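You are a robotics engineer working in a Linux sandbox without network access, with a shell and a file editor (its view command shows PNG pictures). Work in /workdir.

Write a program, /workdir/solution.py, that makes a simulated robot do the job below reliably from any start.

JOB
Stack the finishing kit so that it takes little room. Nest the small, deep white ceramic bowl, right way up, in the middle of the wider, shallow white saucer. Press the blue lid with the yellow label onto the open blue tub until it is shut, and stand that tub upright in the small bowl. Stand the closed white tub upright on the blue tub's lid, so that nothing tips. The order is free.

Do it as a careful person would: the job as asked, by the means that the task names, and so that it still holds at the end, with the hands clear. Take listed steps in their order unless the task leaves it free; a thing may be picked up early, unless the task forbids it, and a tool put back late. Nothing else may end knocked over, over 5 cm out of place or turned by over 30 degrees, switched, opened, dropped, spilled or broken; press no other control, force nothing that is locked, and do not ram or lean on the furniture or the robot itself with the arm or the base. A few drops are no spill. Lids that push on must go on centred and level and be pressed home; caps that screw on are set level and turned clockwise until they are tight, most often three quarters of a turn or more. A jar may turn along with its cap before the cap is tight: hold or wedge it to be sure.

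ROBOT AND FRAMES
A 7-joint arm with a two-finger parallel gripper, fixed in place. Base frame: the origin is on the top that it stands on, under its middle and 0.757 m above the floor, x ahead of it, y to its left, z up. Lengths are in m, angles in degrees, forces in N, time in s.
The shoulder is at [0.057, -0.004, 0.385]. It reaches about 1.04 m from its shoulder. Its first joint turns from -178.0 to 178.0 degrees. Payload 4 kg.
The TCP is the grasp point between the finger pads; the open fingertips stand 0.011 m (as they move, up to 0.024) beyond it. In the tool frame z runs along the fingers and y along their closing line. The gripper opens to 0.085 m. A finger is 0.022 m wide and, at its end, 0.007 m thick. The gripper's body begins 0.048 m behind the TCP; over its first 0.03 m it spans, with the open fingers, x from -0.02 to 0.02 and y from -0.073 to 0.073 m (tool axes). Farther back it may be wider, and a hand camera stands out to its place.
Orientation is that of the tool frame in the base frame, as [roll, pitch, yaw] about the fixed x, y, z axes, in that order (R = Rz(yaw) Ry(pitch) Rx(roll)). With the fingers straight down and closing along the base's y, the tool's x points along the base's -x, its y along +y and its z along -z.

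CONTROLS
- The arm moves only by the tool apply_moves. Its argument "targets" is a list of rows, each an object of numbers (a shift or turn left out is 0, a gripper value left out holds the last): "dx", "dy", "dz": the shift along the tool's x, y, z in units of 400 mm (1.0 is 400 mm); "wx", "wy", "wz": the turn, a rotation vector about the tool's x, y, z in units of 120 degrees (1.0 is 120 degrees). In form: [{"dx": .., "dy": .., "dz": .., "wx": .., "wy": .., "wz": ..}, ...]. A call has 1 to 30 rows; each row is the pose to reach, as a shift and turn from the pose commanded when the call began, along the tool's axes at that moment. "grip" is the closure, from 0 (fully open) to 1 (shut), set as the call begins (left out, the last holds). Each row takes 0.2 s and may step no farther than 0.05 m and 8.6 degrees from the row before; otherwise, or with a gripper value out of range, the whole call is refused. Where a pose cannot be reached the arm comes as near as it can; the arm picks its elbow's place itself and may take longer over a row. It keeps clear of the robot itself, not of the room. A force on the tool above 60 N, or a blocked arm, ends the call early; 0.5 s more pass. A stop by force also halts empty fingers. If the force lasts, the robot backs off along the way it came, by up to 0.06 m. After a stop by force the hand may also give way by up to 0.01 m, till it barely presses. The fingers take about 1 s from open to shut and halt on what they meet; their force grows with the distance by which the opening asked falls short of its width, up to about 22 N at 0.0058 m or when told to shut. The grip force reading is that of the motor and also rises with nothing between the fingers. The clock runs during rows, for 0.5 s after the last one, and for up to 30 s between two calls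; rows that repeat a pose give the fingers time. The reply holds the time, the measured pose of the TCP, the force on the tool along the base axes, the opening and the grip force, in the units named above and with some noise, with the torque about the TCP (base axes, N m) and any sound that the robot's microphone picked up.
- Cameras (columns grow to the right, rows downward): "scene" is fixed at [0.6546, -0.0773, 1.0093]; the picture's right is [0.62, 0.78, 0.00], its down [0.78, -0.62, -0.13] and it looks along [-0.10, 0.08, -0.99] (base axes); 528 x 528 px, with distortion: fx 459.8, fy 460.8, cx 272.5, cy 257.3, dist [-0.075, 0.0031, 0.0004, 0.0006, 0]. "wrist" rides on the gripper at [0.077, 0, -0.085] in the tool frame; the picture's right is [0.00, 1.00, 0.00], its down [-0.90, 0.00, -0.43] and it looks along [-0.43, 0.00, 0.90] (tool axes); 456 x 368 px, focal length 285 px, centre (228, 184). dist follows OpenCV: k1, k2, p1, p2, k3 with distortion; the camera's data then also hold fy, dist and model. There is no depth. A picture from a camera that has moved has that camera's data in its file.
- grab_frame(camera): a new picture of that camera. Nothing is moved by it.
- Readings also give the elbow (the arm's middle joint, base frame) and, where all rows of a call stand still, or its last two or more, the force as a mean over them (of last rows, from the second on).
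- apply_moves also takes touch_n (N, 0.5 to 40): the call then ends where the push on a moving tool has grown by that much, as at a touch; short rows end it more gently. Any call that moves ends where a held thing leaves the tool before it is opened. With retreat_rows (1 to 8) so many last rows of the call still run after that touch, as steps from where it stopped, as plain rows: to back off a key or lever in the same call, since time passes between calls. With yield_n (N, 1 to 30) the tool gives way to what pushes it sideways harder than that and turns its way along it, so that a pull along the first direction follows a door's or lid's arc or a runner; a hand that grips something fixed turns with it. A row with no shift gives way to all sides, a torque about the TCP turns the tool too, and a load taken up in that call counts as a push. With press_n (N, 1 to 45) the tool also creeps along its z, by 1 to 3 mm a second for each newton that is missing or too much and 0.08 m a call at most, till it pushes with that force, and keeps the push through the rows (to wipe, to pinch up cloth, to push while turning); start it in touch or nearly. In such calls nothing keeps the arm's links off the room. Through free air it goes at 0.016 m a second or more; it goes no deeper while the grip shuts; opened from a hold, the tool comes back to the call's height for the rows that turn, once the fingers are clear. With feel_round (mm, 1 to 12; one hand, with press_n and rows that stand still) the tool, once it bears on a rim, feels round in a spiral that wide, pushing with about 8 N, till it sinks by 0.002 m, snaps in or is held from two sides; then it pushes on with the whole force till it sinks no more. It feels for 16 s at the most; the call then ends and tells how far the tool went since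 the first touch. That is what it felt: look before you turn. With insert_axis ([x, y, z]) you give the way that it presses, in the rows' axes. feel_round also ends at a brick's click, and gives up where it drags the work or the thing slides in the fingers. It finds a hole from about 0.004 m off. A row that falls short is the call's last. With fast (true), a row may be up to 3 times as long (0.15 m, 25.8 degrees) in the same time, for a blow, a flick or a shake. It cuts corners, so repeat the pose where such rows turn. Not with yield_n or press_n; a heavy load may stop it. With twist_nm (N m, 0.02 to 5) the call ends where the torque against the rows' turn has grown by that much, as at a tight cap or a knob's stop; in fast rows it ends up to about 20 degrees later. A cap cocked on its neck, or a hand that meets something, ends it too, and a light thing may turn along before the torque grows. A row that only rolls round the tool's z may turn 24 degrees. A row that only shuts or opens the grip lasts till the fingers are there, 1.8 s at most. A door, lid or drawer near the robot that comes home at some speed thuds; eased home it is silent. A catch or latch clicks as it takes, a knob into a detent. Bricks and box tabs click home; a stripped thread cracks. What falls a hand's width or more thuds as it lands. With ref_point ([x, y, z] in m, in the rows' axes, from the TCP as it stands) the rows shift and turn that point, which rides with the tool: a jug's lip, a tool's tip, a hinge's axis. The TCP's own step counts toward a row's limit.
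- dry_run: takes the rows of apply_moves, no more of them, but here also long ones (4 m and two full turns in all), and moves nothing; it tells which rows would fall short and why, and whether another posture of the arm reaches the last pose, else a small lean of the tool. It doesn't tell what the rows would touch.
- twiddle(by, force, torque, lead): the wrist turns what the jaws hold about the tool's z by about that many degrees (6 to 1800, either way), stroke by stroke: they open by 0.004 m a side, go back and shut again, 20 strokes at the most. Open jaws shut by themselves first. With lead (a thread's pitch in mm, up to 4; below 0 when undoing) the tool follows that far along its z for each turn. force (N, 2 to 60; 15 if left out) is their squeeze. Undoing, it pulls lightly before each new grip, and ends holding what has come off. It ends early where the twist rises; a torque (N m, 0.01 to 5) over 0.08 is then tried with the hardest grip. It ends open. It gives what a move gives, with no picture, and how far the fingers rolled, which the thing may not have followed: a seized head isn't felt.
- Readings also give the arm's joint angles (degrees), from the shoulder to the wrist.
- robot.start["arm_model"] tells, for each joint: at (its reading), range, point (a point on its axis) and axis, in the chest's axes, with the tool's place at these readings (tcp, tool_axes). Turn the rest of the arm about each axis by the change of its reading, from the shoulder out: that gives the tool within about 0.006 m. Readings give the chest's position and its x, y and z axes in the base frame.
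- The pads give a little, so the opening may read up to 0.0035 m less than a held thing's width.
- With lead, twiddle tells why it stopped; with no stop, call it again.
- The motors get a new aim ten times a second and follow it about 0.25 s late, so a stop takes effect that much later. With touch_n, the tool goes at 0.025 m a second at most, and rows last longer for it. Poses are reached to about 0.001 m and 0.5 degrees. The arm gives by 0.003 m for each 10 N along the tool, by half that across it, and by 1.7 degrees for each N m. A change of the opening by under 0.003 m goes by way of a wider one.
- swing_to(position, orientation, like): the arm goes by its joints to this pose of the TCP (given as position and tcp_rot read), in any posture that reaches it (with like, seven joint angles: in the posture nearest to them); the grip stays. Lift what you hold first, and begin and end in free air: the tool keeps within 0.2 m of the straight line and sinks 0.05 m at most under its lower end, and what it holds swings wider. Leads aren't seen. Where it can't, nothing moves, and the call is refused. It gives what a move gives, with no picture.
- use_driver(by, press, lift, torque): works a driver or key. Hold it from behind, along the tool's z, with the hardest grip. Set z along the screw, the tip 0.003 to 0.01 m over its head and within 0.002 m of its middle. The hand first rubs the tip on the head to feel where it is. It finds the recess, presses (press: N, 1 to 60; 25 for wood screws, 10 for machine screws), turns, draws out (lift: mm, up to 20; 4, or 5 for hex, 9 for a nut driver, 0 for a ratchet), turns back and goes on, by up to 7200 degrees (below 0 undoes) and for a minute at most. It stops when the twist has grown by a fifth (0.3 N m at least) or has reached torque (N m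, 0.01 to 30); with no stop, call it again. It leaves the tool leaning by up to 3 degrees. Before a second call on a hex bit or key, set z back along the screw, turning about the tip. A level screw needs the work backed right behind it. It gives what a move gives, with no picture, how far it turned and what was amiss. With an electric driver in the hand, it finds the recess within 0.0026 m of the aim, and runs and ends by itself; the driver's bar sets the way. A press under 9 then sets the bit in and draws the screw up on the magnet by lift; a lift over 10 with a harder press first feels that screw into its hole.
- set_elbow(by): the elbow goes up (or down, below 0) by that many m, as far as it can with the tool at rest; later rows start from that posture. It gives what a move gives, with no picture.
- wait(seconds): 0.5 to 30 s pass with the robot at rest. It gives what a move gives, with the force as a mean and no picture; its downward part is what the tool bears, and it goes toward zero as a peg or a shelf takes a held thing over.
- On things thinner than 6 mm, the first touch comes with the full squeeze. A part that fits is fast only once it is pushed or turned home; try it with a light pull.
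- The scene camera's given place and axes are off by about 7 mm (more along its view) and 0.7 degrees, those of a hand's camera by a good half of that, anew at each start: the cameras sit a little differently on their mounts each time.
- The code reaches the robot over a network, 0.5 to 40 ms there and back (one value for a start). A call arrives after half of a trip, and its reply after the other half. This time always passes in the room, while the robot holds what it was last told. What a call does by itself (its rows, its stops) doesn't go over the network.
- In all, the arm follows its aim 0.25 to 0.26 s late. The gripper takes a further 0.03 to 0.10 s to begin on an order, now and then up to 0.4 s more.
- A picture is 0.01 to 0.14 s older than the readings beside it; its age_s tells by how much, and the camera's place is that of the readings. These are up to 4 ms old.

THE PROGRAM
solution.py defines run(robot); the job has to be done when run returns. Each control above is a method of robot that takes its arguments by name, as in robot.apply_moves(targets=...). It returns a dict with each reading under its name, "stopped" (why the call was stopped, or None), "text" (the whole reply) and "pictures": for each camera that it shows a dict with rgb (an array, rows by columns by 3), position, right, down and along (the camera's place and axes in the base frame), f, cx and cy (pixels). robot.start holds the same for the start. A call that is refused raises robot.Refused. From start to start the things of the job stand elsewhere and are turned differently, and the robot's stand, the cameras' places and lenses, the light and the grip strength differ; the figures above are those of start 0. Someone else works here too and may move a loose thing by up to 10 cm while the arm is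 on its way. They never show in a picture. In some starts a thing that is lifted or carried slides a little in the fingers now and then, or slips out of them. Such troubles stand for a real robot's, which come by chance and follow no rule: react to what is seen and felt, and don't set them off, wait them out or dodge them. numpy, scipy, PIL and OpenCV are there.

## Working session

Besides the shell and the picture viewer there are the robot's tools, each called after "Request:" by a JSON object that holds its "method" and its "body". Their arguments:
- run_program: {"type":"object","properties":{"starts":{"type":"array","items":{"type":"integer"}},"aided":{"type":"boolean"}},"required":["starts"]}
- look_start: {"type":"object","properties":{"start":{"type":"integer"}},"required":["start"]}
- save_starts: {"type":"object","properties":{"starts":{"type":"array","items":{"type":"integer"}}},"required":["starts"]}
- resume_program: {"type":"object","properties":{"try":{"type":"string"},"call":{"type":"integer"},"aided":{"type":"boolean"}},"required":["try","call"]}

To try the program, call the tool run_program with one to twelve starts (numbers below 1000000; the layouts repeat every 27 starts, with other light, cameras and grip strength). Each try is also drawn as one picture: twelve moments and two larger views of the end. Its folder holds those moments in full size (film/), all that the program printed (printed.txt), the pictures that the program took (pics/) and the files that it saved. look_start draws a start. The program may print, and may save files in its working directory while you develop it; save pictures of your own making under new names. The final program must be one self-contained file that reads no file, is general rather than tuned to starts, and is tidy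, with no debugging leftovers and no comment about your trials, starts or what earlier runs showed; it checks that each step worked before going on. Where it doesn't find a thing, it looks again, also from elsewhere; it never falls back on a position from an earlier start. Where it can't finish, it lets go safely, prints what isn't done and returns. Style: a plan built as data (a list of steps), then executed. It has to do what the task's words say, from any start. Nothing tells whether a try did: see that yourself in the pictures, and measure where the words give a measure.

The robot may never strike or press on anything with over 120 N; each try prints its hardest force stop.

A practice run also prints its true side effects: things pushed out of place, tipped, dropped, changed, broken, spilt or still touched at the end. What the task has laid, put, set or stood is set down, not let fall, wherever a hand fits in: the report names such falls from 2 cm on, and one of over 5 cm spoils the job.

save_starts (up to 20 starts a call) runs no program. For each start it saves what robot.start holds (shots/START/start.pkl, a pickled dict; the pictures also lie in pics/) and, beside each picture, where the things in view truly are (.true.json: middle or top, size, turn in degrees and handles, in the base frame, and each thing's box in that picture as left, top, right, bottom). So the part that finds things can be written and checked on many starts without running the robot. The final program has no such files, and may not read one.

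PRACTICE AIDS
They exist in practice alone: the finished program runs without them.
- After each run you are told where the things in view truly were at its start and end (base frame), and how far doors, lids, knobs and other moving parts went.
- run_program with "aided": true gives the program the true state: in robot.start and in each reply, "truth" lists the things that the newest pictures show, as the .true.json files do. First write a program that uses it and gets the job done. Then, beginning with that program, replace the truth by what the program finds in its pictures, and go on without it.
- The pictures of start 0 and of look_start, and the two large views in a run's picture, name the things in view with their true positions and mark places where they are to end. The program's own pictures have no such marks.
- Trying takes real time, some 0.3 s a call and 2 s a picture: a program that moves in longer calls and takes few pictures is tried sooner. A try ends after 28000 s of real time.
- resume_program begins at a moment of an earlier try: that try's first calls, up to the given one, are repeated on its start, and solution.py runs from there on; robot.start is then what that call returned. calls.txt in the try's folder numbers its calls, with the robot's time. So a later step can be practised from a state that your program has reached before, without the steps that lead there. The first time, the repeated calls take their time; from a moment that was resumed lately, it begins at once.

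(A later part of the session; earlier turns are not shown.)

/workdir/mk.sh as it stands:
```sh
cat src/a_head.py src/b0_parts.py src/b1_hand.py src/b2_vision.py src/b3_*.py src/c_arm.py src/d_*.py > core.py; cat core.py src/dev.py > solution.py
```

View /workdir/runs/030_start273/film.png

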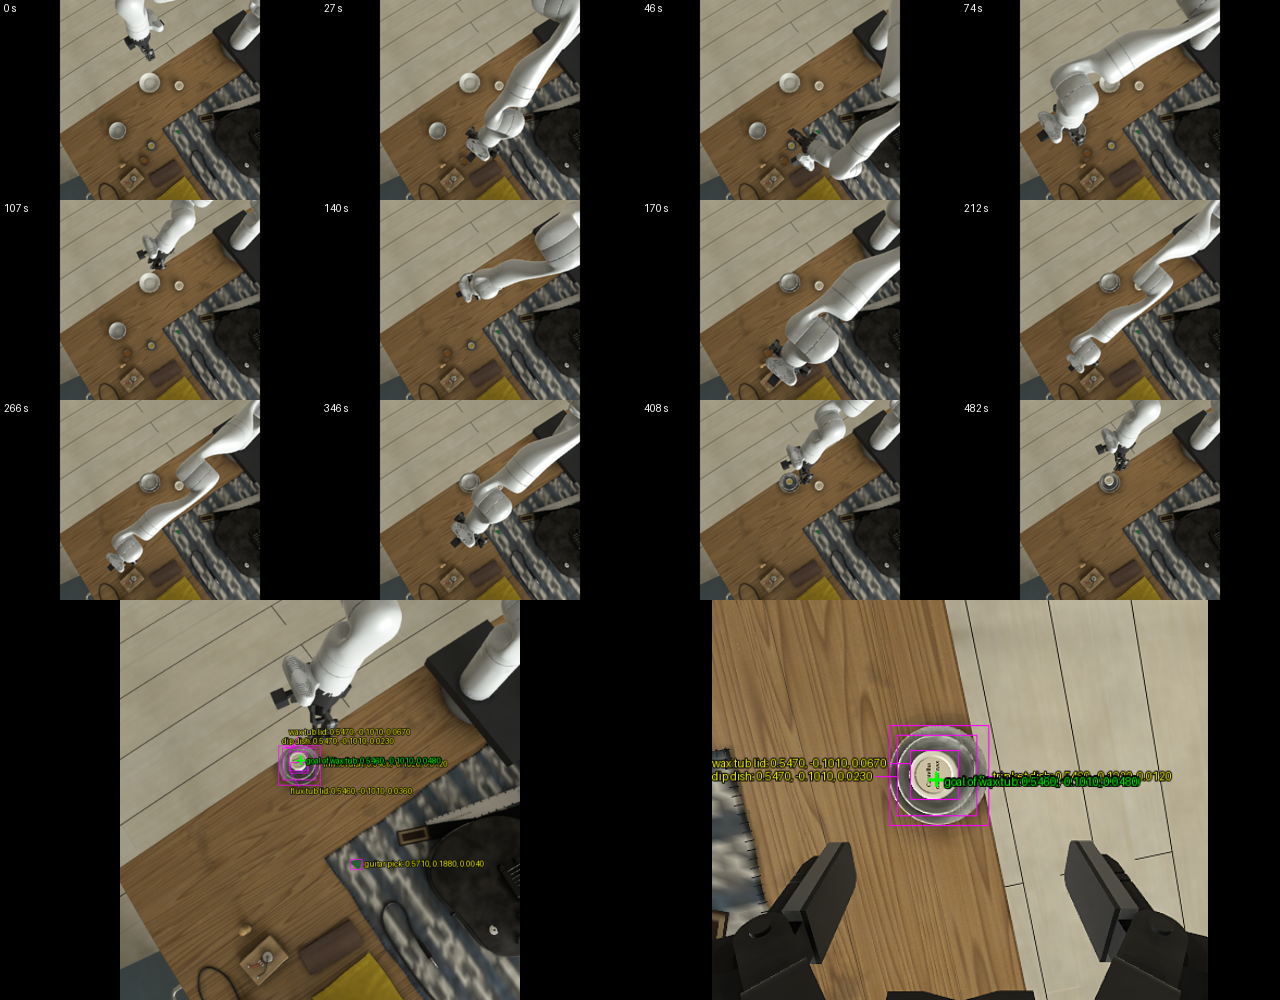

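```bash
cd /workdir; ls runs/030_start273 runs/030_start273/film | head -30; head -c 900 runs/030_start273/calls.txt; echo; grep -n -i -E "left the tool|heard|snap|thud" runs/030_start27[358]/calls.txt | cut -c1-260 | head -20
```

```text
runs/030_start273:
calls.txt
film
film.png
pics
printed.txt
solution.py

runs/030_start273/film:
00_0s.png
01_27s.png
02_46s.png
03_74s.png
04_107s.png
05_140s.png
06_170s.png
07_212s.png
08_266s.png
09_346s.png
10_408s.png
11_482s.png
1 5.7 s apply_moves
2 13.0 s swing_to
3 15.6 s apply_moves
4 17.3 s apply_moves
5 18.8 s apply_moves
6 18.9 s grab_frame
7 20.6 s apply_moves
8 20.7 s grab_frame
9 22.5 s apply_moves
10 22.5 s grab_frame
11 26.9 s apply_moves
12 27.0 s grab_frame
13 28.7 s apply_moves
14 28.8 s grab_frame
15 30.6 s apply_moves
16 30.6 s grab_frame
17 35.7 s apply_moves
18 35.7 s grab_frame
19 40.8 s apply_moves
20 40.8 s grab_frame
21 46.2 s apply_moves
22 46.3 s grab_frame
23 49.0 s apply_moves
24 50.5 s apply_moves
25 50.6 s grab_frame
26 52.9 s apply_moves
27 55.2 s set_elbow
28 56.8 s apply_moves
29 56.8 s grab_frame
30 62.4 s apply_moves
31 62.4 s grab_frame
32 64.8 s apply_moves
33 66.7 s apply_moves
34 68.4 s apply_moves
35 69.4 s apply_moves
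36 69.4 s grab_frame
37 72.7 s apply_moves
38 74.5 s apply_moves
39 74.5 s grab_frame
40 76.3 s apply_moves
41 76.3 s grab_frame
42 78.1 s apply_moves
43 78.
```

Request:
{"method": "run_program", "body": {"starts": [282,283,284,285,286,287,288,289,290,291,292,293]}}

```text
start 282: the program ran to its end; ended at 375 s after 227 calls; force stops 0; side effects: none; picture: runs/031_start282/film.png
truly, at the start (base frame, m): dip dish middle [1.028, -0.021, 0.015], turned -164.0 degrees; trinket dish middle [0.593, 0.08, 0.012], turned -129.0 degrees; flux tub middle [0.79, 0.181, 0.011], turned -177.0 degrees; flux tub lid middle [0.72, 0.17, 0.005], turned 0.0 degrees; wax tub lid middle [0.43, 0.0, 0.026], turned 0.0 degrees
truly, at the end (base frame, m): dip dish middle [0.594, 0.086, 0.023], turned -173.0 degrees; trinket dish middle [0.594, 0.083, 0.012], turned -128.0 degrees; flux tub lid middle [0.595, 0.087, 0.036], turned -5.0 degrees; wax tub lid middle [0.595, 0.087, 0.067], turned 9.0 degrees; guitar pick middle [0.571, 0.188, 0.004], turned 40.0 degrees; rosewood offcut middle [0.74, 0.32, 0.004], turned -4.0 degrees; brown flux dauber middle [0.885, 0.165, 0.035], turned 0.0 degrees
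truly, parts that move: bass tailpiece stud turns from -720 (shut) to 720 (open) degrees: -0 at the start, -0 to -0 on the way, -0 at the end; tailpiece slides from -3 (shut) to 3 (open) mm: 0 at the start, 0 to 0 on the way, 0 at the end; treble tailpiece stud turns from -720 (shut) to 720 (open) degrees: -0 at the start, -0 to -0 on the way, -0 at the end; guitar volume knob turns from 0 (shut) to 300 (open) degrees: 300 at the start, 300 to 300 on the way, 300 at the end; capo lever turns from 0 (shut) to 25 (open) degrees: -0 at the start, -0 to -0 on the way, -0 at the end

start 283: the program ran to its end; ended at 387 s after 243 calls; force stops 0; side effects: none; picture: runs/031_start283/film.png
truly, at the start (base frame, m): dip dish middle [0.913, -0.053, 0.015], turned -138.0 degrees; trinket dish middle [0.661, 0.04, 0.012], turned -59.0 degrees; flux tub middle [0.738, 0.241, 0.011], turned -31.0 degrees; flux tub lid middle [0.72, 0.17, 0.005], turned 0.0 degrees; wax tub lid middle [0.43, 0.0, 0.026], turned 0.0 degrees
truly, at the end (base frame, m): dip dish middle [0.662, 0.038, 0.023], turned -121.0 degrees; trinket dish middle [0.661, 0.037, 0.012], turned -58.0 degrees; wax tub lid middle [0.663, 0.039, 0.067], turned 4.0 degrees; guitar pick middle [0.571, 0.188, 0.004], turned 40.0 degrees; brown flux dauber middle [0.885, 0.165, 0.035], turned 0.0 degrees; rosewood offcut middle [0.74, 0.32, 0.004], turned -4.0 degrees; wiring jig middle [0.89, 0.25, 0.018], turned 8.0 degrees
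truly, parts that move: bass tailpiece stud turns from -720 (shut) to 720 (open) degrees: -0 at the start, -0 to -0 on the way, -0 at the end; tailpiece slides from -3 (shut) to 3 (open) mm: 0 at the start, 0 to 0 on the way, 0 at the end

start 284: the program ran to its end; ended at 342 s after 214 calls; force stops 0; side effects: none; picture: runs/031_start284/film.png
truly, at the start (base frame, m): dip dish middle [0.844, 0.008, 0.015], turned 5.0 degrees; trinket dish middle [0.699, 0.025, 0.012], turned 128.0 degrees; flux tub middle [0.874, 0.242, 0.011], turned -85.0 degrees; wax tub middle [0.58, 0.0, 0.014], turned 0.0 degrees; flux tub lid middle [0.87, 0.17, 0.005], turned 0.0 degrees; wax tub lid middle [0.58, 0.0, 0.026], turned 0.0 degrees; guitar pick middle [0.721, 0.188, 0.004], turned 40.0 degrees; bass tailpiece stud middle [0.448, 0.398, 0.079], turned to -0.0 degrees (shut -720.0, open 720.0); guitar strap middle [0.348, 0.309, 0.009]; notched straightedge middle [0.312, 0.279, 0.004], turned -15.0 degrees
truly, at the end (base frame, m): dip dish middle [0.7, 0.022, 0.023], turned 23.0 degrees; trinket dish middle [0.699, 0.024, 0.012], turned 128.0 degrees; flux tub lid middle [0.7, 0.022, 0.036], turned -52.0 degrees; wax tub lid middle [0.701, 0.023, 0.067], turned 2.0 degrees; guitar pick middle [0.721, 0.188, 0.004], turned 40.0 degrees
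truly, parts that move: bass tailpiece stud turns from -720 (shut) to 720 (open) degrees: -0 at the start, -0 to -0 on the way, -0 at the end; tailpiece slides from -3 (shut) to 3 (open) mm: 0 at the start, 0 to 0 on the way, 0 at the end; treble tailpiece stud turns from -720 (shut) to 720 (open) degrees: -0 at the start, -0 to -0 on the way, -0 at the end; guitar volume knob turns from 0 (shut) to 300 (open) degrees: 300 at the start, 300 to 300 on the way, 300 at the end; guitar bass-cut knob turns from 0 (shut) to 300 (open) degrees: 0 at the start, 0 to 0 on the way, 0 at the end

start 285: the program ran to its end; ended at 355 s after 210 calls; force stops 0; side effects: none; picture: runs/031_start285/film.png
truly, at the start (base frame, m): dip dish middle [0.865, -0.127, 0.012], turned 26.0 degrees; trinket dish middle [0.757, -0.309, 0.009], turned -63.0 degrees; flux tub middle [0.614, -0.009, 0.008], turned 135.0 degrees; flux tub lid middle [0.636, -0.255, 0.002], turned 45.0 degrees; amplifier gain knob middle [0.315, 0.109, 0.196], turned to 135.0 degrees (shut 0.0, open 270.0); amplifier volume knob middle [0.359, 0.153, 0.196], turned to 135.0 degrees (shut 0.0, open 270.0); input jack plug middle [0.28, 0.071, 0.196], turned 45.0 degrees; rosewood offcut middle [0.544, -0.134, 0.001], turned 41.0 degrees; grey oil dauber middle [0.559, 0.078, 0.032], turned 45.0 degrees; microfibre cloth middle [0.445, -0.011, 0.0]; white wax dauber middle [0.513, 0.117, 0.032], turned 45.0 degrees; soldering iron middle [0.649, 0.108, 0.031], turned 45.0 degrees; wiring jig middle [0.7, -0.078, 0.015], turned 53.0 degrees; soldering iron rest middle [0.663, 0.094, 0.017], turned 45.0 degrees; practice amplifier middle [0.325, 0.155, 0.093], turned 45.0 degrees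; brown flux dauber middle [0.757, -0.142, 0.032], turned 45.0 degrees
truly, at the end (base frame, m): dip dish middle [0.757, -0.309, 0.02], turned 28.0 degrees; trinket dish middle [0.757, -0.309, 0.009], turned -63.0 degrees; wax tub lid middle [0.758, -0.31, 0.064], turned 71.0 degrees; brown flux dauber middle [0.757, -0.142, 0.032], turned 45.0 degrees; guitar pick middle [0.518, -0.347, 0.001], turned 85.0 degrees; wiring jig middle [0.7, -0.078, 0.015], turned 53.0 degrees; rosewood offcut middle [0.544, -0.134, 0.001], turned 41.0 degrees
truly, parts that move: amplifier gain knob turns from 0 (shut) to 270 (open) degrees: 135 at the start, 135 to 135 on the way, 135 at the end; amplifier volume knob turns from 0 (shut) to 270 (open) degrees: 135 at the start, 135 to 135 on the way, 135 at the end; bass tailpiece stud turns from -720 (shut) to 720 (open) degrees: -0 at the start, -0 to -0 on the way, -0 at the end; soldering heat knob turns from 0 (shut) to 270 (open) degrees: 0 at the start, 0 to 0 on the way, 0 at the end; soldering power switch turns from -18 (shut) to 18 (open) degrees: -18 at the start, -18 to -18 on the way, -18 at the end; tailpiece slides from -3 (shut) to 3 (open) mm: 0 at the start, 0 to 0 on the way, 0 at the end

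start 286: the program ran to its end; ended at 417 s after 262 calls; force stops 0; side effects: none; picture: runs/031_start286/film.png
truly, at the start (base frame, m): dip dish middle [0.971, -0.089, 0.015], turned 67.0 degrees; trinket dish middle [0.625, -0.068, 0.012], turned 176.0 degrees; flux tub middle [0.658, 0.238, 0.011], turned 37.0 degrees; wax tub middle [0.43, 0.0, 0.014], turned 0.0 degrees; flux tub lid middle [0.72, 0.17, 0.005], turned 0.0 degrees; wax tub lid middle [0.43, 0.0, 0.026], turned 0.0 degrees; guitar pick middle [0.571, 0.188, 0.004], turned 40.0 degrees
truly, at the end (base frame, m): dip dish middle [0.625, -0.072, 0.023], turned 76.0 degrees; trinket dish middle [0.625, -0.07, 0.012], turned 176.0 degrees; wax tub middle [0.626, -0.072, 0.055], turned -7.0 degrees; flux tub lid middle [0.625, -0.072, 0.036], turned -22.0 degrees; wax tub lid middle [0.626, -0.072, 0.067], turned -7.0 degrees; guitar pick middle [0.571, 0.188, 0.004], turned 40.0 degrees
truly, parts that move: bass tailpiece stud turns from -720 (shut) to 720 (open) degrees: -0 at the start, -0 to -0 on the way, -0 at the end; tailpiece slides from -3 (shut) to 3 (open) mm: 0 at the start, 0 to 0 on the way, 0 at the end
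Trying again: a move ended early (stopped in row 6: the held thing left the tool; the commanded pose is now the measured one).

start 287: the program ran to its end; ended at 353 s after 215 calls; force stops 0; side effects: none; picture: runs/031_start287/film.png
truly, at the start (base frame, m): dip dish middle [0.862, -0.036, 0.015], turned 55.0 degrees; trinket dish middle [0.674, -0.018, 0.012], turned -111.0 degrees; flux tub middle [0.837, 0.237, 0.011], turned -33.0 degrees; wax tub middle [0.48, 0.0, 0.014], turned 0.0 degrees; flux tub lid middle [0.77, 0.17, 0.005], turned 0.0 degrees; bass tailpiece stud middle [0.348, 0.398, 0.079], turned to -0.0 degrees (shut -720.0, open 720.0); tailpiece middle [0.352, 0.44, 0.076], slid to 0.0 (shut -0.003, open 0.003); treble tailpiece stud middle [0.355, 0.482, 0.079], turned to -0.0 degrees (shut -720.0, open 720.0); electric guitar middle [0.008, 0.467, 0.047], turned -5.0 degrees; guitar strap middle [0.248, 0.309, 0.009]; notched straightedge middle [0.212, 0.279, 0.004], turned -15.0 degrees; guitar volume knob middle [0.376, 0.52, 0.078], turned to 300.0 degrees (shut 0.0, open 300.0); guitar tone knob middle [0.353, 0.565, 0.074], turned to 300.0 degrees (shut 0.0, open 300.0); guitar bass-cut knob middle [0.413, 0.559, 0.071], turned to 0.0 degrees (shut 0.0, open 300.0); capo lever middle [0.092, 0.273, 0.01], turned to -0.0 degrees (shut 0.0, open 25.0); capo middle [0.093, 0.277, 0.011], turned -15.0 degrees
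truly, at the end (base frame, m): dip dish middle [0.674, -0.018, 0.023], turned 64.0 degrees; trinket dish middle [0.674, -0.018, 0.012], turned -111.0 degrees; flux tub lid middle [0.676, -0.018, 0.036], turned -14.0 degrees; wax tub lid middle [0.676, -0.018, 0.067], turned -2.0 degrees; guitar pick middle [0.621, 0.188, 0.004], turned 40.0 degrees; brown flux dauber middle [0.935, 0.165, 0.035], turned 0.0 degrees
truly, parts that move: bass tailpiece stud turns from -720 (shut) to 720 (open) degrees: -0 at the start, -0 to -0 on the way, -0 at the end; tailpiece slides from -3 (shut) to 3 (open) mm: 0 at the start, 0 to 0 on the way, 0 at the end; treble tailpiece stud turns from -720 (shut) to 720 (open) degrees: -0 at the start, -0 to -0 on the way, -0 at the end; guitar volume knob turns from 0 (shut) to 300 (open) degrees: 300 at the start, 300 to 300 on the way, 300 at the end; guitar tone knob turns from 0 (shut) to 300 (open) degrees: 300 at the start, 300 to 300 on the way, 300 at the end; guitar bass-cut knob turns from 0 (shut) to 300 (open) degrees: 0 at the start, 0 to 0 on the way, 0 at the end; capo lever turns from 0 (shut) to 25 (open) degrees: -0 at the start, -0 to -0 on the way, -0 at the end; amplifier gain knob turns from 0 (shut) to 270 (open) degrees: 135 at the start, 135 to 135 on the way, 135 at the end

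start 288: the program ran to its end; ended at 645 s after 371 calls; force stops 0; side effects: none; picture: runs/031_start288/film.png
truly, at the start (base frame, m): dip dish middle [0.738, 0.722, 0.015], turned 2.0 degrees; trinket dish middle [0.518, 0.58, 0.012], turned -137.0 degrees; flux tub middle [0.401, 0.725, 0.011], turned 10.0 degrees; wax tub middle [0.304, 0.304, 0.014], turned 45.0 degrees; flux tub lid middle [0.389, 0.629, 0.005], turned 45.0 degrees; bass tailpiece stud middle [-0.07, 0.492, 0.079], turned to -0.0 degrees (shut -720.0, open 720.0); tailpiece middle [-0.098, 0.525, 0.076], slid to 0.0 (shut -0.003, open 0.003); treble tailpiece stud middle [-0.125, 0.557, 0.079], turned to -0.0 degrees (shut -720.0, open 720.0); guitar volume knob middle [-0.136, 0.598, 0.078], turned to 300.0 degrees (shut 0.0, open 300.0); electric guitar middle [-0.36, 0.3, 0.047], turned 40.0 degrees; guitar tone knob middle [-0.185, 0.614, 0.074], turned to 300.0 degrees (shut 0.0, open 300.0); guitar bass-cut knob middle [-0.138, 0.652, 0.071], turned to 0.0 degrees (shut 0.0, open 300.0); guitar strap middle [-0.079, 0.359, 0.009]; notched straightedge middle [-0.083, 0.312, 0.004], turned 30.0 degrees; guitar jack plug middle [0.057, 0.728, 0.01], turned 45.0 degrees; capo middle [-0.165, 0.226, 0.011], turned 30.0 degrees
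truly, at the end (base frame, m): dip dish middle [0.516, 0.581, 0.023], turned -3.0 degrees; trinket dish middle [0.518, 0.58, 0.012], turned -137.0 degrees; wax tub lid middle [0.517, 0.582, 0.067], turned 45.0 degrees; brown flux dauber middle [0.509, 0.742, 0.035], turned 45.0 degrees; wiring jig middle [0.453, 0.806, 0.018], turned 53.0 degrees; rosewood offcut middle [0.297, 0.749, 0.004], turned 41.0 degrees
truly, parts that move: bass tailpiece stud turns from -720 (shut) to 720 (open) degrees: -0 at the start, -0 to -0 on the way, -0 at the end; tailpiece slides from -3 (shut) to 3 (open) mm: 0 at the start, 0 to 0 on the way, 0 at the end; treble tailpiece stud turns from -720 (shut) to 720 (open) degrees: -0 at the start, -0 to -0 on the way, -0 at the end; guitar volume knob turns from 0 (shut) to 300 (open) degrees: 300 at the start, 300 to 300 on the way, 300 at the end; guitar tone knob turns from 0 (shut) to 300 (open) degrees: 300 at the start, 300 to 300 on the way, 300 at the end; guitar bass-cut knob turns from 0 (shut) to 300 (open) degrees: 0 at the start, 0 to 0 on the way, 0 at the end; amplifier gain knob turns from 0 (shut) to 270 (open) degrees: 135 at the start, 135 to 135 on the way, 135 at the end; soldering heat knob turns from 0 (shut) to 270 (open) degrees: 0 at the start, 0 to 0 on the way, 0 at the end
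Trying again: a move ended early (out of reach).
Trying again: a move ended early (out of reach).
Trying again: a move ended early (out of reach).
Trying again: a move ended early (out of reach).
Trying again: a move ended early (out of reach).
Trying again: a move ended early (out of reach).
Trying again: a move ended early (out of reach).
Trying again: a move ended early (out of reach).
Trying again: a move ended early (out of reach).

start 289: the program ran to its end; ended at 389 s after 242 calls; force stops 0; side effects: none; picture: runs/031_start289/film.png
truly, at the start (base frame, m): dip dish middle [0.768, -0.083, 0.015], turned 96.0 degrees; trinket dish middle [0.602, -0.016, 0.012], turned 118.0 degrees; flux tub middle [0.804, 0.236, 0.011], turned 14.0 degrees; wax tub middle [0.48, 0.0, 0.014], turned 0.0 degrees; flux tub lid middle [0.77, 0.17, 0.005], turned 0.0 degrees; wax tub lid middle [0.48, 0.0, 0.026], turned 0.0 degrees
truly, at the end (base frame, m): dip dish middle [0.601, -0.017, 0.023], turned 97.0 degrees; trinket dish middle [0.602, -0.016, 0.012], turned 118.0 degrees; flux tub lid middle [0.602, -0.016, 0.036], turned -6.0 degrees; wax tub lid middle [0.603, -0.016, 0.067], turned -2.0 degrees; guitar pick middle [0.621, 0.188, 0.004], turned 40.0 degrees
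truly, parts that move: bass tailpiece stud turns from -720 (shut) to 720 (open) degrees: -0 at the start, -0 to -0 on the way, -0 at the end; tailpiece slides from -3 (shut) to 3 (open) mm: 0 at the start, 0 to 0 on the way, 0 at the end
Trying again: the small bowl is not where it was.

start 290: the program ran to its end; ended at 343 s after 206 calls; force stops 0; side effects: none; picture: runs/031_start290/film.png
truly, at the start (base frame, m): dip dish middle [0.963, -0.016, 0.015], turned 92.0 degrees; trinket dish middle [0.695, -0.072, 0.012], turned 170.0 degrees; flux tub middle [0.713, 0.239, 0.011], turned 45.0 degrees; flux tub lid middle [0.67, 0.17, 0.005], turned 0.0 degrees; bass tailpiece stud middle [0.248, 0.398, 0.079], turned to -0.0 degrees (shut -720.0, open 720.0); tailpiece middle [0.252, 0.44, 0.076], slid to 0.0 (shut -0.003, open 0.003); treble tailpiece stud middle [0.255, 0.482, 0.079], turned to -0.0 degrees (shut -720.0, open 720.0); guitar volume knob middle [0.276, 0.52, 0.078], turned to 300.0 degrees (shut 0.0, open 300.0); guitar bass-cut knob middle [0.313, 0.559, 0.071], turned to 0.0 degrees (shut 0.0, open 300.0); guitar tone knob middle [0.253, 0.565, 0.074], turned to 300.0 degrees (shut 0.0, open 300.0); electric guitar middle [-0.092, 0.467, 0.047], turned -5.0 degrees; guitar jack plug middle [0.505, 0.474, 0.01], turned 0.0 degrees; guitar strap middle [0.148, 0.309, 0.009]; input jack plug middle [0.648, 0.652, 0.199], turned 0.0 degrees; guitar lead middle [0.501, 0.671, 0.044]; notched straightedge middle [0.112, 0.279, 0.004], turned -15.0 degrees
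truly, at the end (base frame, m): dip dish middle [0.695, -0.075, 0.023], turned 97.0 degrees; trinket dish middle [0.695, -0.073, 0.012], turned 169.0 degrees; flux tub lid middle [0.696, -0.075, 0.036], turned -33.0 degrees; wax tub lid middle [0.697, -0.074, 0.067], turned 14.0 degrees; brown flux dauber middle [0.835, 0.165, 0.035], turned 0.0 degrees; guitar pick middle [0.521, 0.188, 0.004], turned 40.0 degrees
truly, parts that move: bass tailpiece stud turns from -720 (shut) to 720 (open) degrees: -0 at the start, -0 to -0 on the way, -0 at the end; tailpiece slides from -3 (shut) to 3 (open) mm: 0 at the start, 0 to 0 on the way, 0 at the end; treble tailpiece stud turns from -720 (shut) to 720 (open) degrees: -0 at the start, -0 to -0 on the way, -0 at the end; guitar volume knob turns from 0 (shut) to 300 (open) degrees: 300 at the start, 300 to 300 on the way, 300 at the end; guitar bass-cut knob turns from 0 (shut) to 300 (open) degrees: 0 at the start, 0 to 0 on the way, 0 at the end; guitar tone knob turns from 0 (shut) to 300 (open) degrees: 300 at the start, 300 to 300 on the way, 300 at the end; amplifier gain knob turns from 0 (shut) to 270 (open) degrees: 135 at the start, 135 to 135 on the way, 135 at the end; amplifier volume knob turns from 0 (shut) to 270 (open) degrees: 135 at the start, 135 to 135 on the way, 135 at the end

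start 291: the program ran to its end; ended at 351 s after 216 calls; force stops 0; side effects: none; picture: runs/031_start291/film.png
truly, at the start (base frame, m): dip dish middle [0.871, -0.109, 0.015], turned -23.0 degrees; trinket dish middle [0.694, -0.008, 0.012], turned -92.0 degrees; flux tub middle [0.838, 0.163, 0.011], turned -107.0 degrees; wax tub middle [0.48, 0.0, 0.014], turned 0.0 degrees; flux tub lid middle [0.77, 0.17, 0.005], turned 0.0 degrees; wax tub lid middle [0.48, 0.0, 0.026], turned 0.0 degrees
truly, at the end (base frame, m): dip dish middle [0.695, -0.011, 0.023], turned -8.0 degrees; trinket dish middle [0.694, -0.01, 0.012], turned -91.0 degrees; wax tub lid middle [0.696, -0.01, 0.067], turned -1.0 degrees; guitar pick middle [0.621, 0.188, 0.004], turned 40.0 degrees; brown flux dauber middle [0.935, 0.165, 0.035], turned 0.0 degrees
truly, parts that move: bass tailpiece stud turns from -720 (shut) to 720 (open) degrees: -0 at the start, -0 to -0 on the way, -0 at the end; tailpiece slides from -3 (shut) to 3 (open) mm: 0 at the start, 0 to 0 on the way, 0 at the end

start 292: the program ran to its end; ended at 344 s after 214 calls; force stops 0; side effects: none; picture: runs/031_start292/film.png
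truly, at the start (base frame, m): dip dish middle [0.785, -0.114, 0.015], turned 167.0 degrees; trinket dish middle [0.632, 0.044, 0.012], turned -32.0 degrees; flux tub middle [0.836, 0.159, 0.011], turned 91.0 degrees; wax tub middle [0.48, 0.0, 0.014], turned 0.0 degrees; flux tub lid middle [0.77, 0.17, 0.005], turned 0.0 degrees; wax tub lid middle [0.48, 0.0, 0.026], turned 0.0 degrees
truly, at the end (base frame, m): dip dish middle [0.575, 0.051, 0.023], turned -168.0 degrees; trinket dish middle [0.573, 0.051, 0.012], turned -34.0 degrees; flux tub lid middle [0.574, 0.051, 0.036], turned -7.0 degrees; wax tub lid middle [0.574, 0.051, 0.067], turned 6.0 degrees; guitar pick middle [0.621, 0.188, 0.004], turned 40.0 degrees
truly, parts that move: bass tailpiece stud turns from -720 (shut) to 720 (open) degrees: -0 at the start, -0 to -0 on the way, -0 at the end; tailpiece slides from -3 (shut) to 3 (open) mm: 0 at the start, 0 to 0 on the way, 0 at the end

start 293: the program ran to its end; ended at 348 s after 214 calls; force stops 0; side effects: none; picture: runs/031_start293/film.png
truly, at the start (base frame, m): dip dish middle [0.764, 0.557, 0.012], turned 148.0 degrees; trinket dish middle [0.852, 0.307, 0.009], turned -102.0 degrees; flux tub middle [0.646, 0.445, 0.008], turned -113.0 degrees; flux tub lid middle [0.63, 0.37, 0.002], turned 90.0 degrees; input jack plug middle [0.148, 0.348, 0.196], turned 90.0 degrees; rosewood offcut middle [0.48, 0.39, 0.001], turned 86.0 degrees; microfibre cloth middle [0.322, 0.407, 0.0]; grey oil dauber middle [0.34, 0.55, 0.032], turned 90.0 degrees; guitar jack plug middle [0.326, 0.205, 0.007], turned 90.0 degrees; white wax dauber middle [0.28, 0.545, 0.032], turned 90.0 degrees; practice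 amplifier middle [0.12, 0.44, 0.093], turned 90.0 degrees; wiring jig middle [0.55, 0.54, 0.015], turned 98.0 degrees; soldering iron middle [0.382, 0.635, 0.031], turned 90.0 degrees; guitar pick middle [0.612, 0.222, 0.001], turned 130.0 degrees; brown flux dauber middle [0.635, 0.535, 0.032], turned 90.0 degrees; soldering iron rest middle [0.402, 0.635, 0.017], turned 90.0 degrees
truly, at the end (base frame, m): dip dish middle [0.852, 0.307, 0.02], turned 143.0 degrees; trinket dish middle [0.852, 0.307, 0.009], turned -102.0 degrees; wax tub lid middle [0.853, 0.307, 0.064], turned 105.0 degrees; guitar pick middle [0.612, 0.222, 0.001], turned 130.0 degrees; brown flux dauber middle [0.635, 0.535, 0.032], turned 90.0 degrees; rosewood offcut middle [0.48, 0.39, 0.001], turned 86.0 degrees
truly, parts that move: bass tailpiece stud turns from -720 (shut) to 720 (open) degrees: -0 at the start, -0 to -0 on the way, -0 at the end; tailpiece slides from -3 (shut) to 3 (open) mm: 0 at the start, 0 to 0 on the way, 0 at the end; treble tailpiece stud turns from -720 (shut) to 720 (open) degrees: -0 at the start, -0 to -0 on the way, -0 at the end
```

```bash
cd /workdir && cp core.py final_v1.py && sh mk.sh && tail -1 solution.py
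```

```text
STRESS=0
```

Request:
{"method": "run_program", "body": {"starts": [288,282,283], "aided": true}}

```text
start 288: the program ran to its end; ended at 995 s after 586 calls; force stops 0; side effects: none; picture: runs/032_start288/film.png
truly, at the start (base frame, m): dip dish middle [0.738, 0.722, 0.015], turned 2.0 degrees; trinket dish middle [0.518, 0.58, 0.012], turned -137.0 degrees; flux tub middle [0.401, 0.725, 0.011], turned 10.0 degrees; wax tub middle [0.304, 0.304, 0.014], turned 45.0 degrees; flux tub lid middle [0.389, 0.629, 0.005], turned 45.0 degrees; bass tailpiece stud middle [-0.07, 0.492, 0.079], turned to -0.0 degrees (shut -720.0, open 720.0); tailpiece middle [-0.098, 0.525, 0.076], slid to 0.0 (shut -0.003, open 0.003); treble tailpiece stud middle [-0.125, 0.557, 0.079], turned to -0.0 degrees (shut -720.0, open 720.0); guitar volume knob middle [-0.136, 0.598, 0.078], turned to 300.0 degrees (shut 0.0, open 300.0); electric guitar middle [-0.36, 0.3, 0.047], turned 40.0 degrees; guitar tone knob middle [-0.185, 0.614, 0.074], turned to 300.0 degrees (shut 0.0, open 300.0); guitar bass-cut knob middle [-0.138, 0.652, 0.071], turned to 0.0 degrees (shut 0.0, open 300.0); guitar strap middle [-0.079, 0.359, 0.009]; notched straightedge middle [-0.083, 0.312, 0.004], turned 30.0 degrees; guitar jack plug middle [0.057, 0.728, 0.01], turned 45.0 degrees; capo middle [-0.165, 0.226, 0.011], turned 30.0 degrees
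truly, at the end (base frame, m): dip dish middle [0.516, 0.581, 0.023], turned 1.0 degrees; trinket dish middle [0.518, 0.58, 0.012], turned -137.0 degrees; flux tub lid middle [0.405, 0.731, 0.02], turned 48.0 degrees; pickup switch middle [-0.239, 0.319, 0.095], turned to 20.0 degrees (shut -20.0, open 20.0); bass tailpiece stud middle [-0.07, 0.492, 0.079], turned to -0.0 degrees (shut -720.0, open 720.0); tailpiece middle [-0.098, 0.525, 0.076], slid to 0.0 (shut -0.003, open 0.003); electric guitar middle [-0.36, 0.3, 0.047], turned 40.0 degrees; treble tailpiece stud middle [-0.125, 0.557, 0.079], turned to -0.0 degrees (shut -720.0, open 720.0); guitar strap middle [-0.079, 0.359, 0.009]; guitar volume knob middle [-0.136, 0.598, 0.078], turned to 300.0 degrees (shut 0.0, open 300.0); notched straightedge middle [-0.083, 0.312, 0.004], turned 30.0 degrees; guitar tone knob middle [-0.185, 0.614, 0.074], turned to 300.0 degrees (shut 0.0, open 300.0); capo middle [-0.165, 0.226, 0.011], turned 30.0 degrees; capo lever middle [-0.164, 0.223, 0.01], turned to -0.0 degrees (shut 0.0, open 25.0); guitar bass-cut knob middle [-0.138, 0.652, 0.071], turned to 0.0 degrees (shut 0.0, open 300.0); truss rod key middle [-0.33, 0.224, 0.005], turned 20.0 degrees
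truly, parts that move: bass tailpiece stud turns from -720 (shut) to 720 (open) degrees: -0 at the start, -0 to -0 on the way, -0 at the end; tailpiece slides from -3 (shut) to 3 (open) mm: 0 at the start, 0 to 0 on the way, 0 at the end; treble tailpiece stud turns from -720 (shut) to 720 (open) degrees: -0 at the start, -0 to -0 on the way, -0 at the end; guitar volume knob turns from 0 (shut) to 300 (open) degrees: 300 at the start, 300 to 300 on the way, 300 at the end; guitar tone knob turns from 0 (shut) to 300 (open) degrees: 300 at the start, 300 to 300 on the way, 300 at the end; guitar bass-cut knob turns from 0 (shut) to 300 (open) degrees: 0 at the start, 0 to 0 on the way, 0 at the end; amplifier gain knob turns from 0 (shut) to 270 (open) degrees: 135 at the start, 135 to 135 on the way, 135 at the end; soldering heat knob turns from 0 (shut) to 270 (open) degrees: 0 at the start, 0 to 0 on the way, 0 at the end
Trying again: a move ended early (out of reach).
Trying again: a move ended early (out of reach).
Trying again: a move ended early (out of reach).
Trying again: a move ended early (out of reach).
Trying again: a move ended early (out of reach).
Trying again: a move ended early (out of reach).
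Trying again: a move ended early (out of reach).
Trying again: a move ended early (out of reach).
Trying again: a move ended early (out of reach).
Trying again: a move ended early (out of reach).
Trying again: a move ended early (out of reach).
Trying again: a move ended early (out of reach).
Trying again: a move ended early (out of reach).
Trying again: a move ended early (out of reach).
Trying again: a move ended early (out of reach).
Trying again: a move ended early (out of reach).
Trying again: a move ended early (out of reach).
Trying again: a move ended early (out of reach).
Trying again: a move ended early (out of reach).
Trying again: a move ended early (out of reach).
Trying again: a move ended early (out of reach).
Trying again: a move ended early (out of reach).
Giving up: too many attempts have failed.
Not done: stand the blue tub in the bowl.
Not done: stand the white tub on the blue tub.

start 282: the program ran to its end; ended at 367 s after 223 calls; force stops 0; side effects: none; picture: runs/032_start282/film.png
truly, at the start (base frame, m): dip dish middle [1.028, -0.021, 0.015], turned -164.0 degrees; trinket dish middle [0.593, 0.08, 0.012], turned -129.0 degrees; flux tub middle [0.79, 0.181, 0.011], turned -177.0 degrees; flux tub lid middle [0.72, 0.17, 0.005], turned 0.0 degrees; wax tub lid middle [0.43, 0.0, 0.026], turned 0.0 degrees
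truly, at the end (base frame, m): dip dish middle [0.592, 0.081, 0.023], turned -178.0 degrees; trinket dish middle [0.593, 0.08, 0.012], turned -129.0 degrees; flux tub lid middle [0.592, 0.081, 0.036], turned -5.0 degrees; wax tub lid middle [0.592, 0.082, 0.067], turned 9.0 degrees; guitar pick middle [0.571, 0.188, 0.004], turned 40.0 degrees; rosewood offcut middle [0.74, 0.32, 0.004], turned -4.0 degrees; brown flux dauber middle [0.885, 0.165, 0.035], turned 0.0 degrees
truly, parts that move: bass tailpiece stud turns from -720 (shut) to 720 (open) degrees: -0 at the start, -0 to -0 on the way, -0 at the end; tailpiece slides from -3 (shut) to 3 (open) mm: 0 at the start, 0 to 0 on the way, 0 at the end; treble tailpiece stud turns from -720 (shut) to 720 (open) degrees: -0 at the start, -0 to -0 on the way, -0 at the end; guitar volume knob turns from 0 (shut) to 300 (open) degrees: 300 at the start, 300 to 300 on the way, 300 at the end

start 283: the program ran to its end; ended at 404 s after 259 calls; force stops 0; side effects: none; picture: runs/032_start283/film.png
truly, at the start (base frame, m): dip dish middle [0.913, -0.053, 0.015], turned -138.0 degrees; trinket dish middle [0.661, 0.04, 0.012], turned -59.0 degrees; flux tub middle [0.738, 0.241, 0.011], turned -31.0 degrees; flux tub lid middle [0.72, 0.17, 0.005], turned 0.0 degrees; wax tub lid middle [0.43, 0.0, 0.026], turned 0.0 degrees
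truly, at the end (base frame, m): dip dish middle [0.662, 0.04, 0.023], turned -138.0 degrees; trinket dish middle [0.661, 0.04, 0.012], turned -59.0 degrees; wax tub lid middle [0.664, 0.039, 0.067], turned 4.0 degrees; guitar pick middle [0.571, 0.188, 0.004], turned 40.0 degrees; brown flux dauber middle [0.885, 0.165, 0.035], turned 0.0 degrees; rosewood offcut middle [0.74, 0.32, 0.004], turned -4.0 degrees; wiring jig middle [0.89, 0.25, 0.018], turned 8.0 degrees
truly, parts that move: bass tailpiece stud turns from -720 (shut) to 720 (open) degrees: -0 at the start, -0 to -0 on the way, -0 at the end; tailpiece slides from -3 (shut) to 3 (open) mm: 0 at the start, 0 to 0 on the way, 0 at the end
Trying again: the small bowl is not where it was.
```

```bash
cd /workdir && grep -E "GRIP|PRINT|DONE" runs/032_start288/out.txt | head -20 | cut -c1-150; n=$(grep -n "PRINT" runs/032_start288/trace.txt | head -1 | cut -d: -f1); sed -n "$((n-22)),$((n+36))p" runs/032_start288/trace.txt | cut -c1-230
```

```text
   # 41 DONE? nest the small bowl in the saucer False
   # 53 GRIP small bowl lean 66 swing 10 [[0.56, 56.79], [0.03, 51.72]]
   # 85 DONE? nest the small bowl in the saucer True
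   # 91 DONE? press the lid onto the blue tub False
   # 103 GRIP blue lid lean 15 swing 0 [[0.0, 62.37], [0.0, 64.79]]
   # 133 DONE? press the lid onto the blue tub True
   # 139 DONE? stand the blue tub in the bowl False
   # 178 PRINT Trying again: a move ended early (out of reach).
   # 179 PRINT Trying again: a move ended early (out of reach).
   # 180 PRINT Trying again: a move ended early (out of reach).
   # 191 DONE? stand the blue tub in the bowl False
   # 239 PRINT Trying again: a move ended early (out of reach).
   # 240 PRINT Trying again: a move ended early (out of reach).
   # 241 PRINT Trying again: a move ended early (out of reach).
   # 242 PRINT Trying again: a move ended early (out of reach).
   # 243 PRINT Trying again: a move ended early (out of reach).
   # 244 PRINT Trying again: a move ended early (out of reach).
   # 256 DONE? stand the blue tub in the bowl False
   # 295 PRINT Trying again: a move ended early (out of reach).
   # 296 PRINT Trying again: a move ended early (out of reach).
161 apply t262.6 [0.4744, 0.5344, 0.3414] F [-0.8, 0.0, -0.8] w 0.0852  q [34, 43, -38, 65, 33, 58, -21] elb [0.3, 0.16, 0.69] 
162 pic wrist survey small bowl
163 apply t264.3 [0.5108, 0.5294, 0.3411] F [-0.5, 0.4, 0.3] w 0.0852  q [32, 46, -38, 60, 33, 60, -16] elb [0.32, 0.16, 0.68] 
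164 pic wrist survey small bowl
   # 164 locate recognise small bowl NONE [(0.22, 1.0), (0.22, 1.0)]
   # 164 locate recognise small bowl NONE [(0.28, 1.0), (0.33, 1.0), (0.26, 1.0), (0.29, 1.0), (0.25, 1.0), (0.26, 1.0), (0.28, 1.0), (0.33, 1.0), (0.26, 1.0), (0.29, 1.0), (0.25, 1.0), (0.26, 1.0)]
165 apply t272.8 [0.4556, 0.6063, 0.3282] F [1.1, -0.2, -0.5] w 0.0852  q [39, 47, -37, 63, 35, 51, -20] elb [0.3, 0.19, 0.67] 
166 apply t275.2 [0.3351, 0.7764, 0.3007] F [-0.6, -0.5, 0.0] w 0.0852  q [57, 55, -31, 59, 45, 33, -30] elb [0.25, 0.29, 0.63] 
167 apply t277.1 [0.2369, 0.9161, 0.2733] F [-0.6, 0.1, 0.3] w 0.0852  q [71, 69, -30, 38, 51, 27, -28] elb [0.19, 0.37, 0.53] 
168 apply t279.4 [0.2211, 0.9354, 0.2713] F [-0.7, -0.8, 0.0] w 0.0852  q [73, 72, -31, 33, 51, 26, -26] elb [0.18, 0.38, 0.51] 
169 pic wrist survey small bowl
170 apply t281.1 [0.2353, 0.9145, 0.2713] F [0.5, 0.4, 0.5] w 0.0852  q [70, 68, -28, 42, 52, 22, -30] elb [0.19, 0.37, 0.54] 
171 pic wrist survey small bowl
172 apply t282.9 [0.2701, 0.9282, 0.2723] F [-0.3, -1.2, 0.5] w 0.0852  q [68, 73, -35, 32, 49, 27, -18] elb [0.21, 0.37, 0.51] 
173 pic wrist survey small bowl
   # 173 locate recognise small bowl NONE [(0.43, 0.78), (0.38, 0.44), (0.43, 0.78), (0.38, 0.44)]
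   # 173 locate recognise small bowl NONE [(0.34, 0.81), (0.39, 0.79), (0.43, 0.81), (0.32, 0.79), (0.43, 0.74), (0.43, 0.78), (0.34, 0.46), (0.32, 0.44), (0.39, 0.43), (0.4, 0.49), (0.46, 0.38), (0.34, 0.4)]
174 apply t291.9 [0.2405, 0.889, 0.2749] F [-0.5, -0.8, -0.4] w 0.0852  q [66, 65, -30, 49, 51, 20, -25] elb [0.21, 0.35, 0.56] 
175 apply t293.6 [0.1603, 0.779, 0.2806] F [0.0, -0.4, -0.2] w 0.0852  q [66, 49, -23, 80, 54, 7, -30] elb [0.19, 0.29, 0.66] 
176 apply t295.5 [0.0401, 0.6157, 0.2974] F [0.4, -0.2, 0.3] w 0.0852  q [65, 31, -29, 108, 55, 2, -25] elb [0.16, 0.2, 0.74] 
177 apply t297.4 [-0.0959, 0.433, 0.31] F [-0.3, -0.2, -1.4] w 0.0852  q [56, 19, -57, 126, 52, 11, -24] elb [0.14, 0.11, 0.78] 
178 apply t298.5 [-0.129, 0.3886, 0.3131] F [0.7, 0.2, 0.1] w 0.0852  q [55, 17, -65, 128, 48, 14, -22] elb [0.14, 0.09, 0.79] ["out of reach, approached as far as the arm can: row 2 (row 2: the arm would meet the robot's body; sh
   # 178 PRINT Trying again: a move ended early (out of reach).
179 apply t299.4 [-0.1304, 0.3883, 0.3145] F [-0.2, -0.3, -0.3] w 0.0852  q [55, 17, -66, 128, 48, 15, -22] elb [0.14, 0.09, 0.79] ["out of reach, approached as far as the arm can: row 2 (row 2: the arm would meet the robot's body
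   # 179 PRINT Trying again: a move ended early (out of reach).
180 apply t300.3 [-0.1304, 0.3882, 0.3143] F [0.0, -0.4, 0.1] w 0.0852  q [55, 17, -66, 128, 48, 15, -22] elb [0.14, 0.1, 0.79] ["out of reach, approached as far as the arm can: row 2 (row 2: the arm would meet the robot's body; s
   # 180 PRINT Trying again: a move ended early (out of reach).
181 apply t303.4 [-0.1299, 0.3901, 0.3736] F [0.5, 0.3, -0.5] w 0.0852  q [36, 20, -91, 121, 39, 29, -14] elb [0.18, 0.08, 0.78] 
182 apply t305.2 [-0.0664, 0.4294, 0.3525] F [-0.5, -0.3, -1.0] w 0.0852  q [36, 23, -81, 120, 41, 28, -14] elb [0.2, 0.09, 0.77] 
183 apply t307.1 [0.0885, 0.5311, 0.3016] F [0.3, -0.3, 0.3] w 0.0852  q [41, 33, -58, 108, 47, 30, -20] elb [0.24, 0.15, 0.74] 
184 apply t308.8 [0.2581, 0.6434, 0.2389] F [0.2, 0.5, 0.9] w 0.0852  q [48, 51, -44, 79, 47, 42, -23] elb [0.28, 0.24, 0.65] 
185 apply t310.7 [0.3577, 0.7061, 0.2088] F [0.4, 0.2, 0.2] w 0.0852  q [53, 64, -40, 49, 45, 56, -22] elb [0.29, 0.3, 0.57] 
186 apply t312.1 [0.3656, 0.7107, 0.2049] F [-0.6, 0.1, -0.2] w 0.0852  q [54, 65, -40, 47, 45, 56, -21] elb [0.29, 0.31, 0.56] 
187 pic wrist survey shut blue tub
188 apply t313.8 [0.3738, 0.683, 0.2038] F [0.8, 0.6, 0.3] w 0.0852  q [50, 62, -40, 55, 45, 53, -23] elb [0.3, 0.28, 0.58] 
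189 pic wrist survey shut blue tub
190 apply t315.6 [0.4109, 0.6881, 0.2048] F [0.1, -0.1, 1.6] w 0.0852  q [49, 65, -41, 47, 43, 56, -16] elb [0.31, 0.28, 0.56] 
191 pic wrist survey shut blue tub
   # 191 locate recognise shut blue tub [404.2, 730.6, 0.1] tilt 1.2 err [-0.6, -0.8, 0.1] tt 0 [(0.97, 1.0)]
   # 191 DONE? stand the blue tub in the bowl False
192 apply t319.7 [0.4744, 0.5689, 0.2173] F [-0.1, -0.3, -0.4] w 0.0852  q [36, 55, -38, 68, 44, 48, -29] elb [0.34, 0.2, 0.63] 
193 pic wrist survey small bowl
194 apply t321.4 [0.4749, 0.542, 0.2194] F [-0.3, 0.0, 0.2] w 0.0852  q [34, 52, -37, 74, 44, 45, -29] elb [0.34, 0.18, 0.64] 
195 pic wrist survey small bowl
196 apply t323.2 [0.5127, 0.538, 0.2183] F [0.1, 0.1, 1.0] w 0.0852  q [31, 55, -40, 69, 44, 47, -25] elb [0.36, 0.17, 0.62] 
197 pic wrist survey small bowl
   # 197 locate recognise small bowl NONE [(0.97, 1.0), (0.21, 0.46), (0.29, 1.0), (0.26, 0.47)]
   # 197 locate recognise small bowl NONE [(0.38, 0.47), (0.29, 0.47), (0.17, 0.5), (0.25, 0.56), (0.33, 0.54), (0.24, 0.49), (0.25, 0.82), (0.22, 0.85), (0.26, 0.86), (0.15, 1.0), (0.25, 1.0), (0.28, 1.0)]
198 apply t332.5 [0.4748, 0.5724, 0.3497] F [0.4, 0.1, 0.8] w 0.0852  q [37, 48, -42, 56, 38, 64, -21] elb [0.31, 0.19, 0.67] 
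199 pic wrist survey small bowl
200 apply t334.2 [0.476, 0.544, 0.3504] F [0.1, 0.6, 0.1] w 0.0852  q [32, 46, -45, 62, 39, 62, -22] elb [0.31, 0.16, 0.68] 
201 pic wrist survey small bowl
202 apply t336.0 [0.5151, 0.5399, 0.3495] F [-0.6, 0.0, 0.3] w 0.0852  q [31, 49, -44, 56, 38, 64, -17] elb [0.33, 0.16, 0.66] 
203 pic wrist survey small bowl
   # 203 locate recognise small bowl [515.5, 581.2, 8.2] tilt 0.2 err [-0.5, 0.3, 0.2] tt 0 [(1.0, 1.0)]
204 apply t340.0 [0.4736, 0.5682, 0.2214] F [0.6, 0.1, -0.1] w 0.0852  q [36, 55, -38, 68, 45, 48, -30] elb [0.34, 0.2, 0.63] 
205 pic wrist survey small bowl
206 apply t341.7 [0.4769, 0.5409, 0.2208] F [-0.7, -0.4, 0.2] w 0.0852  q [33, 52, -38, 74, 45, 45, -30] elb [0.34, 0.18, 0.64] 
207 pic wrist survey small bowl
```

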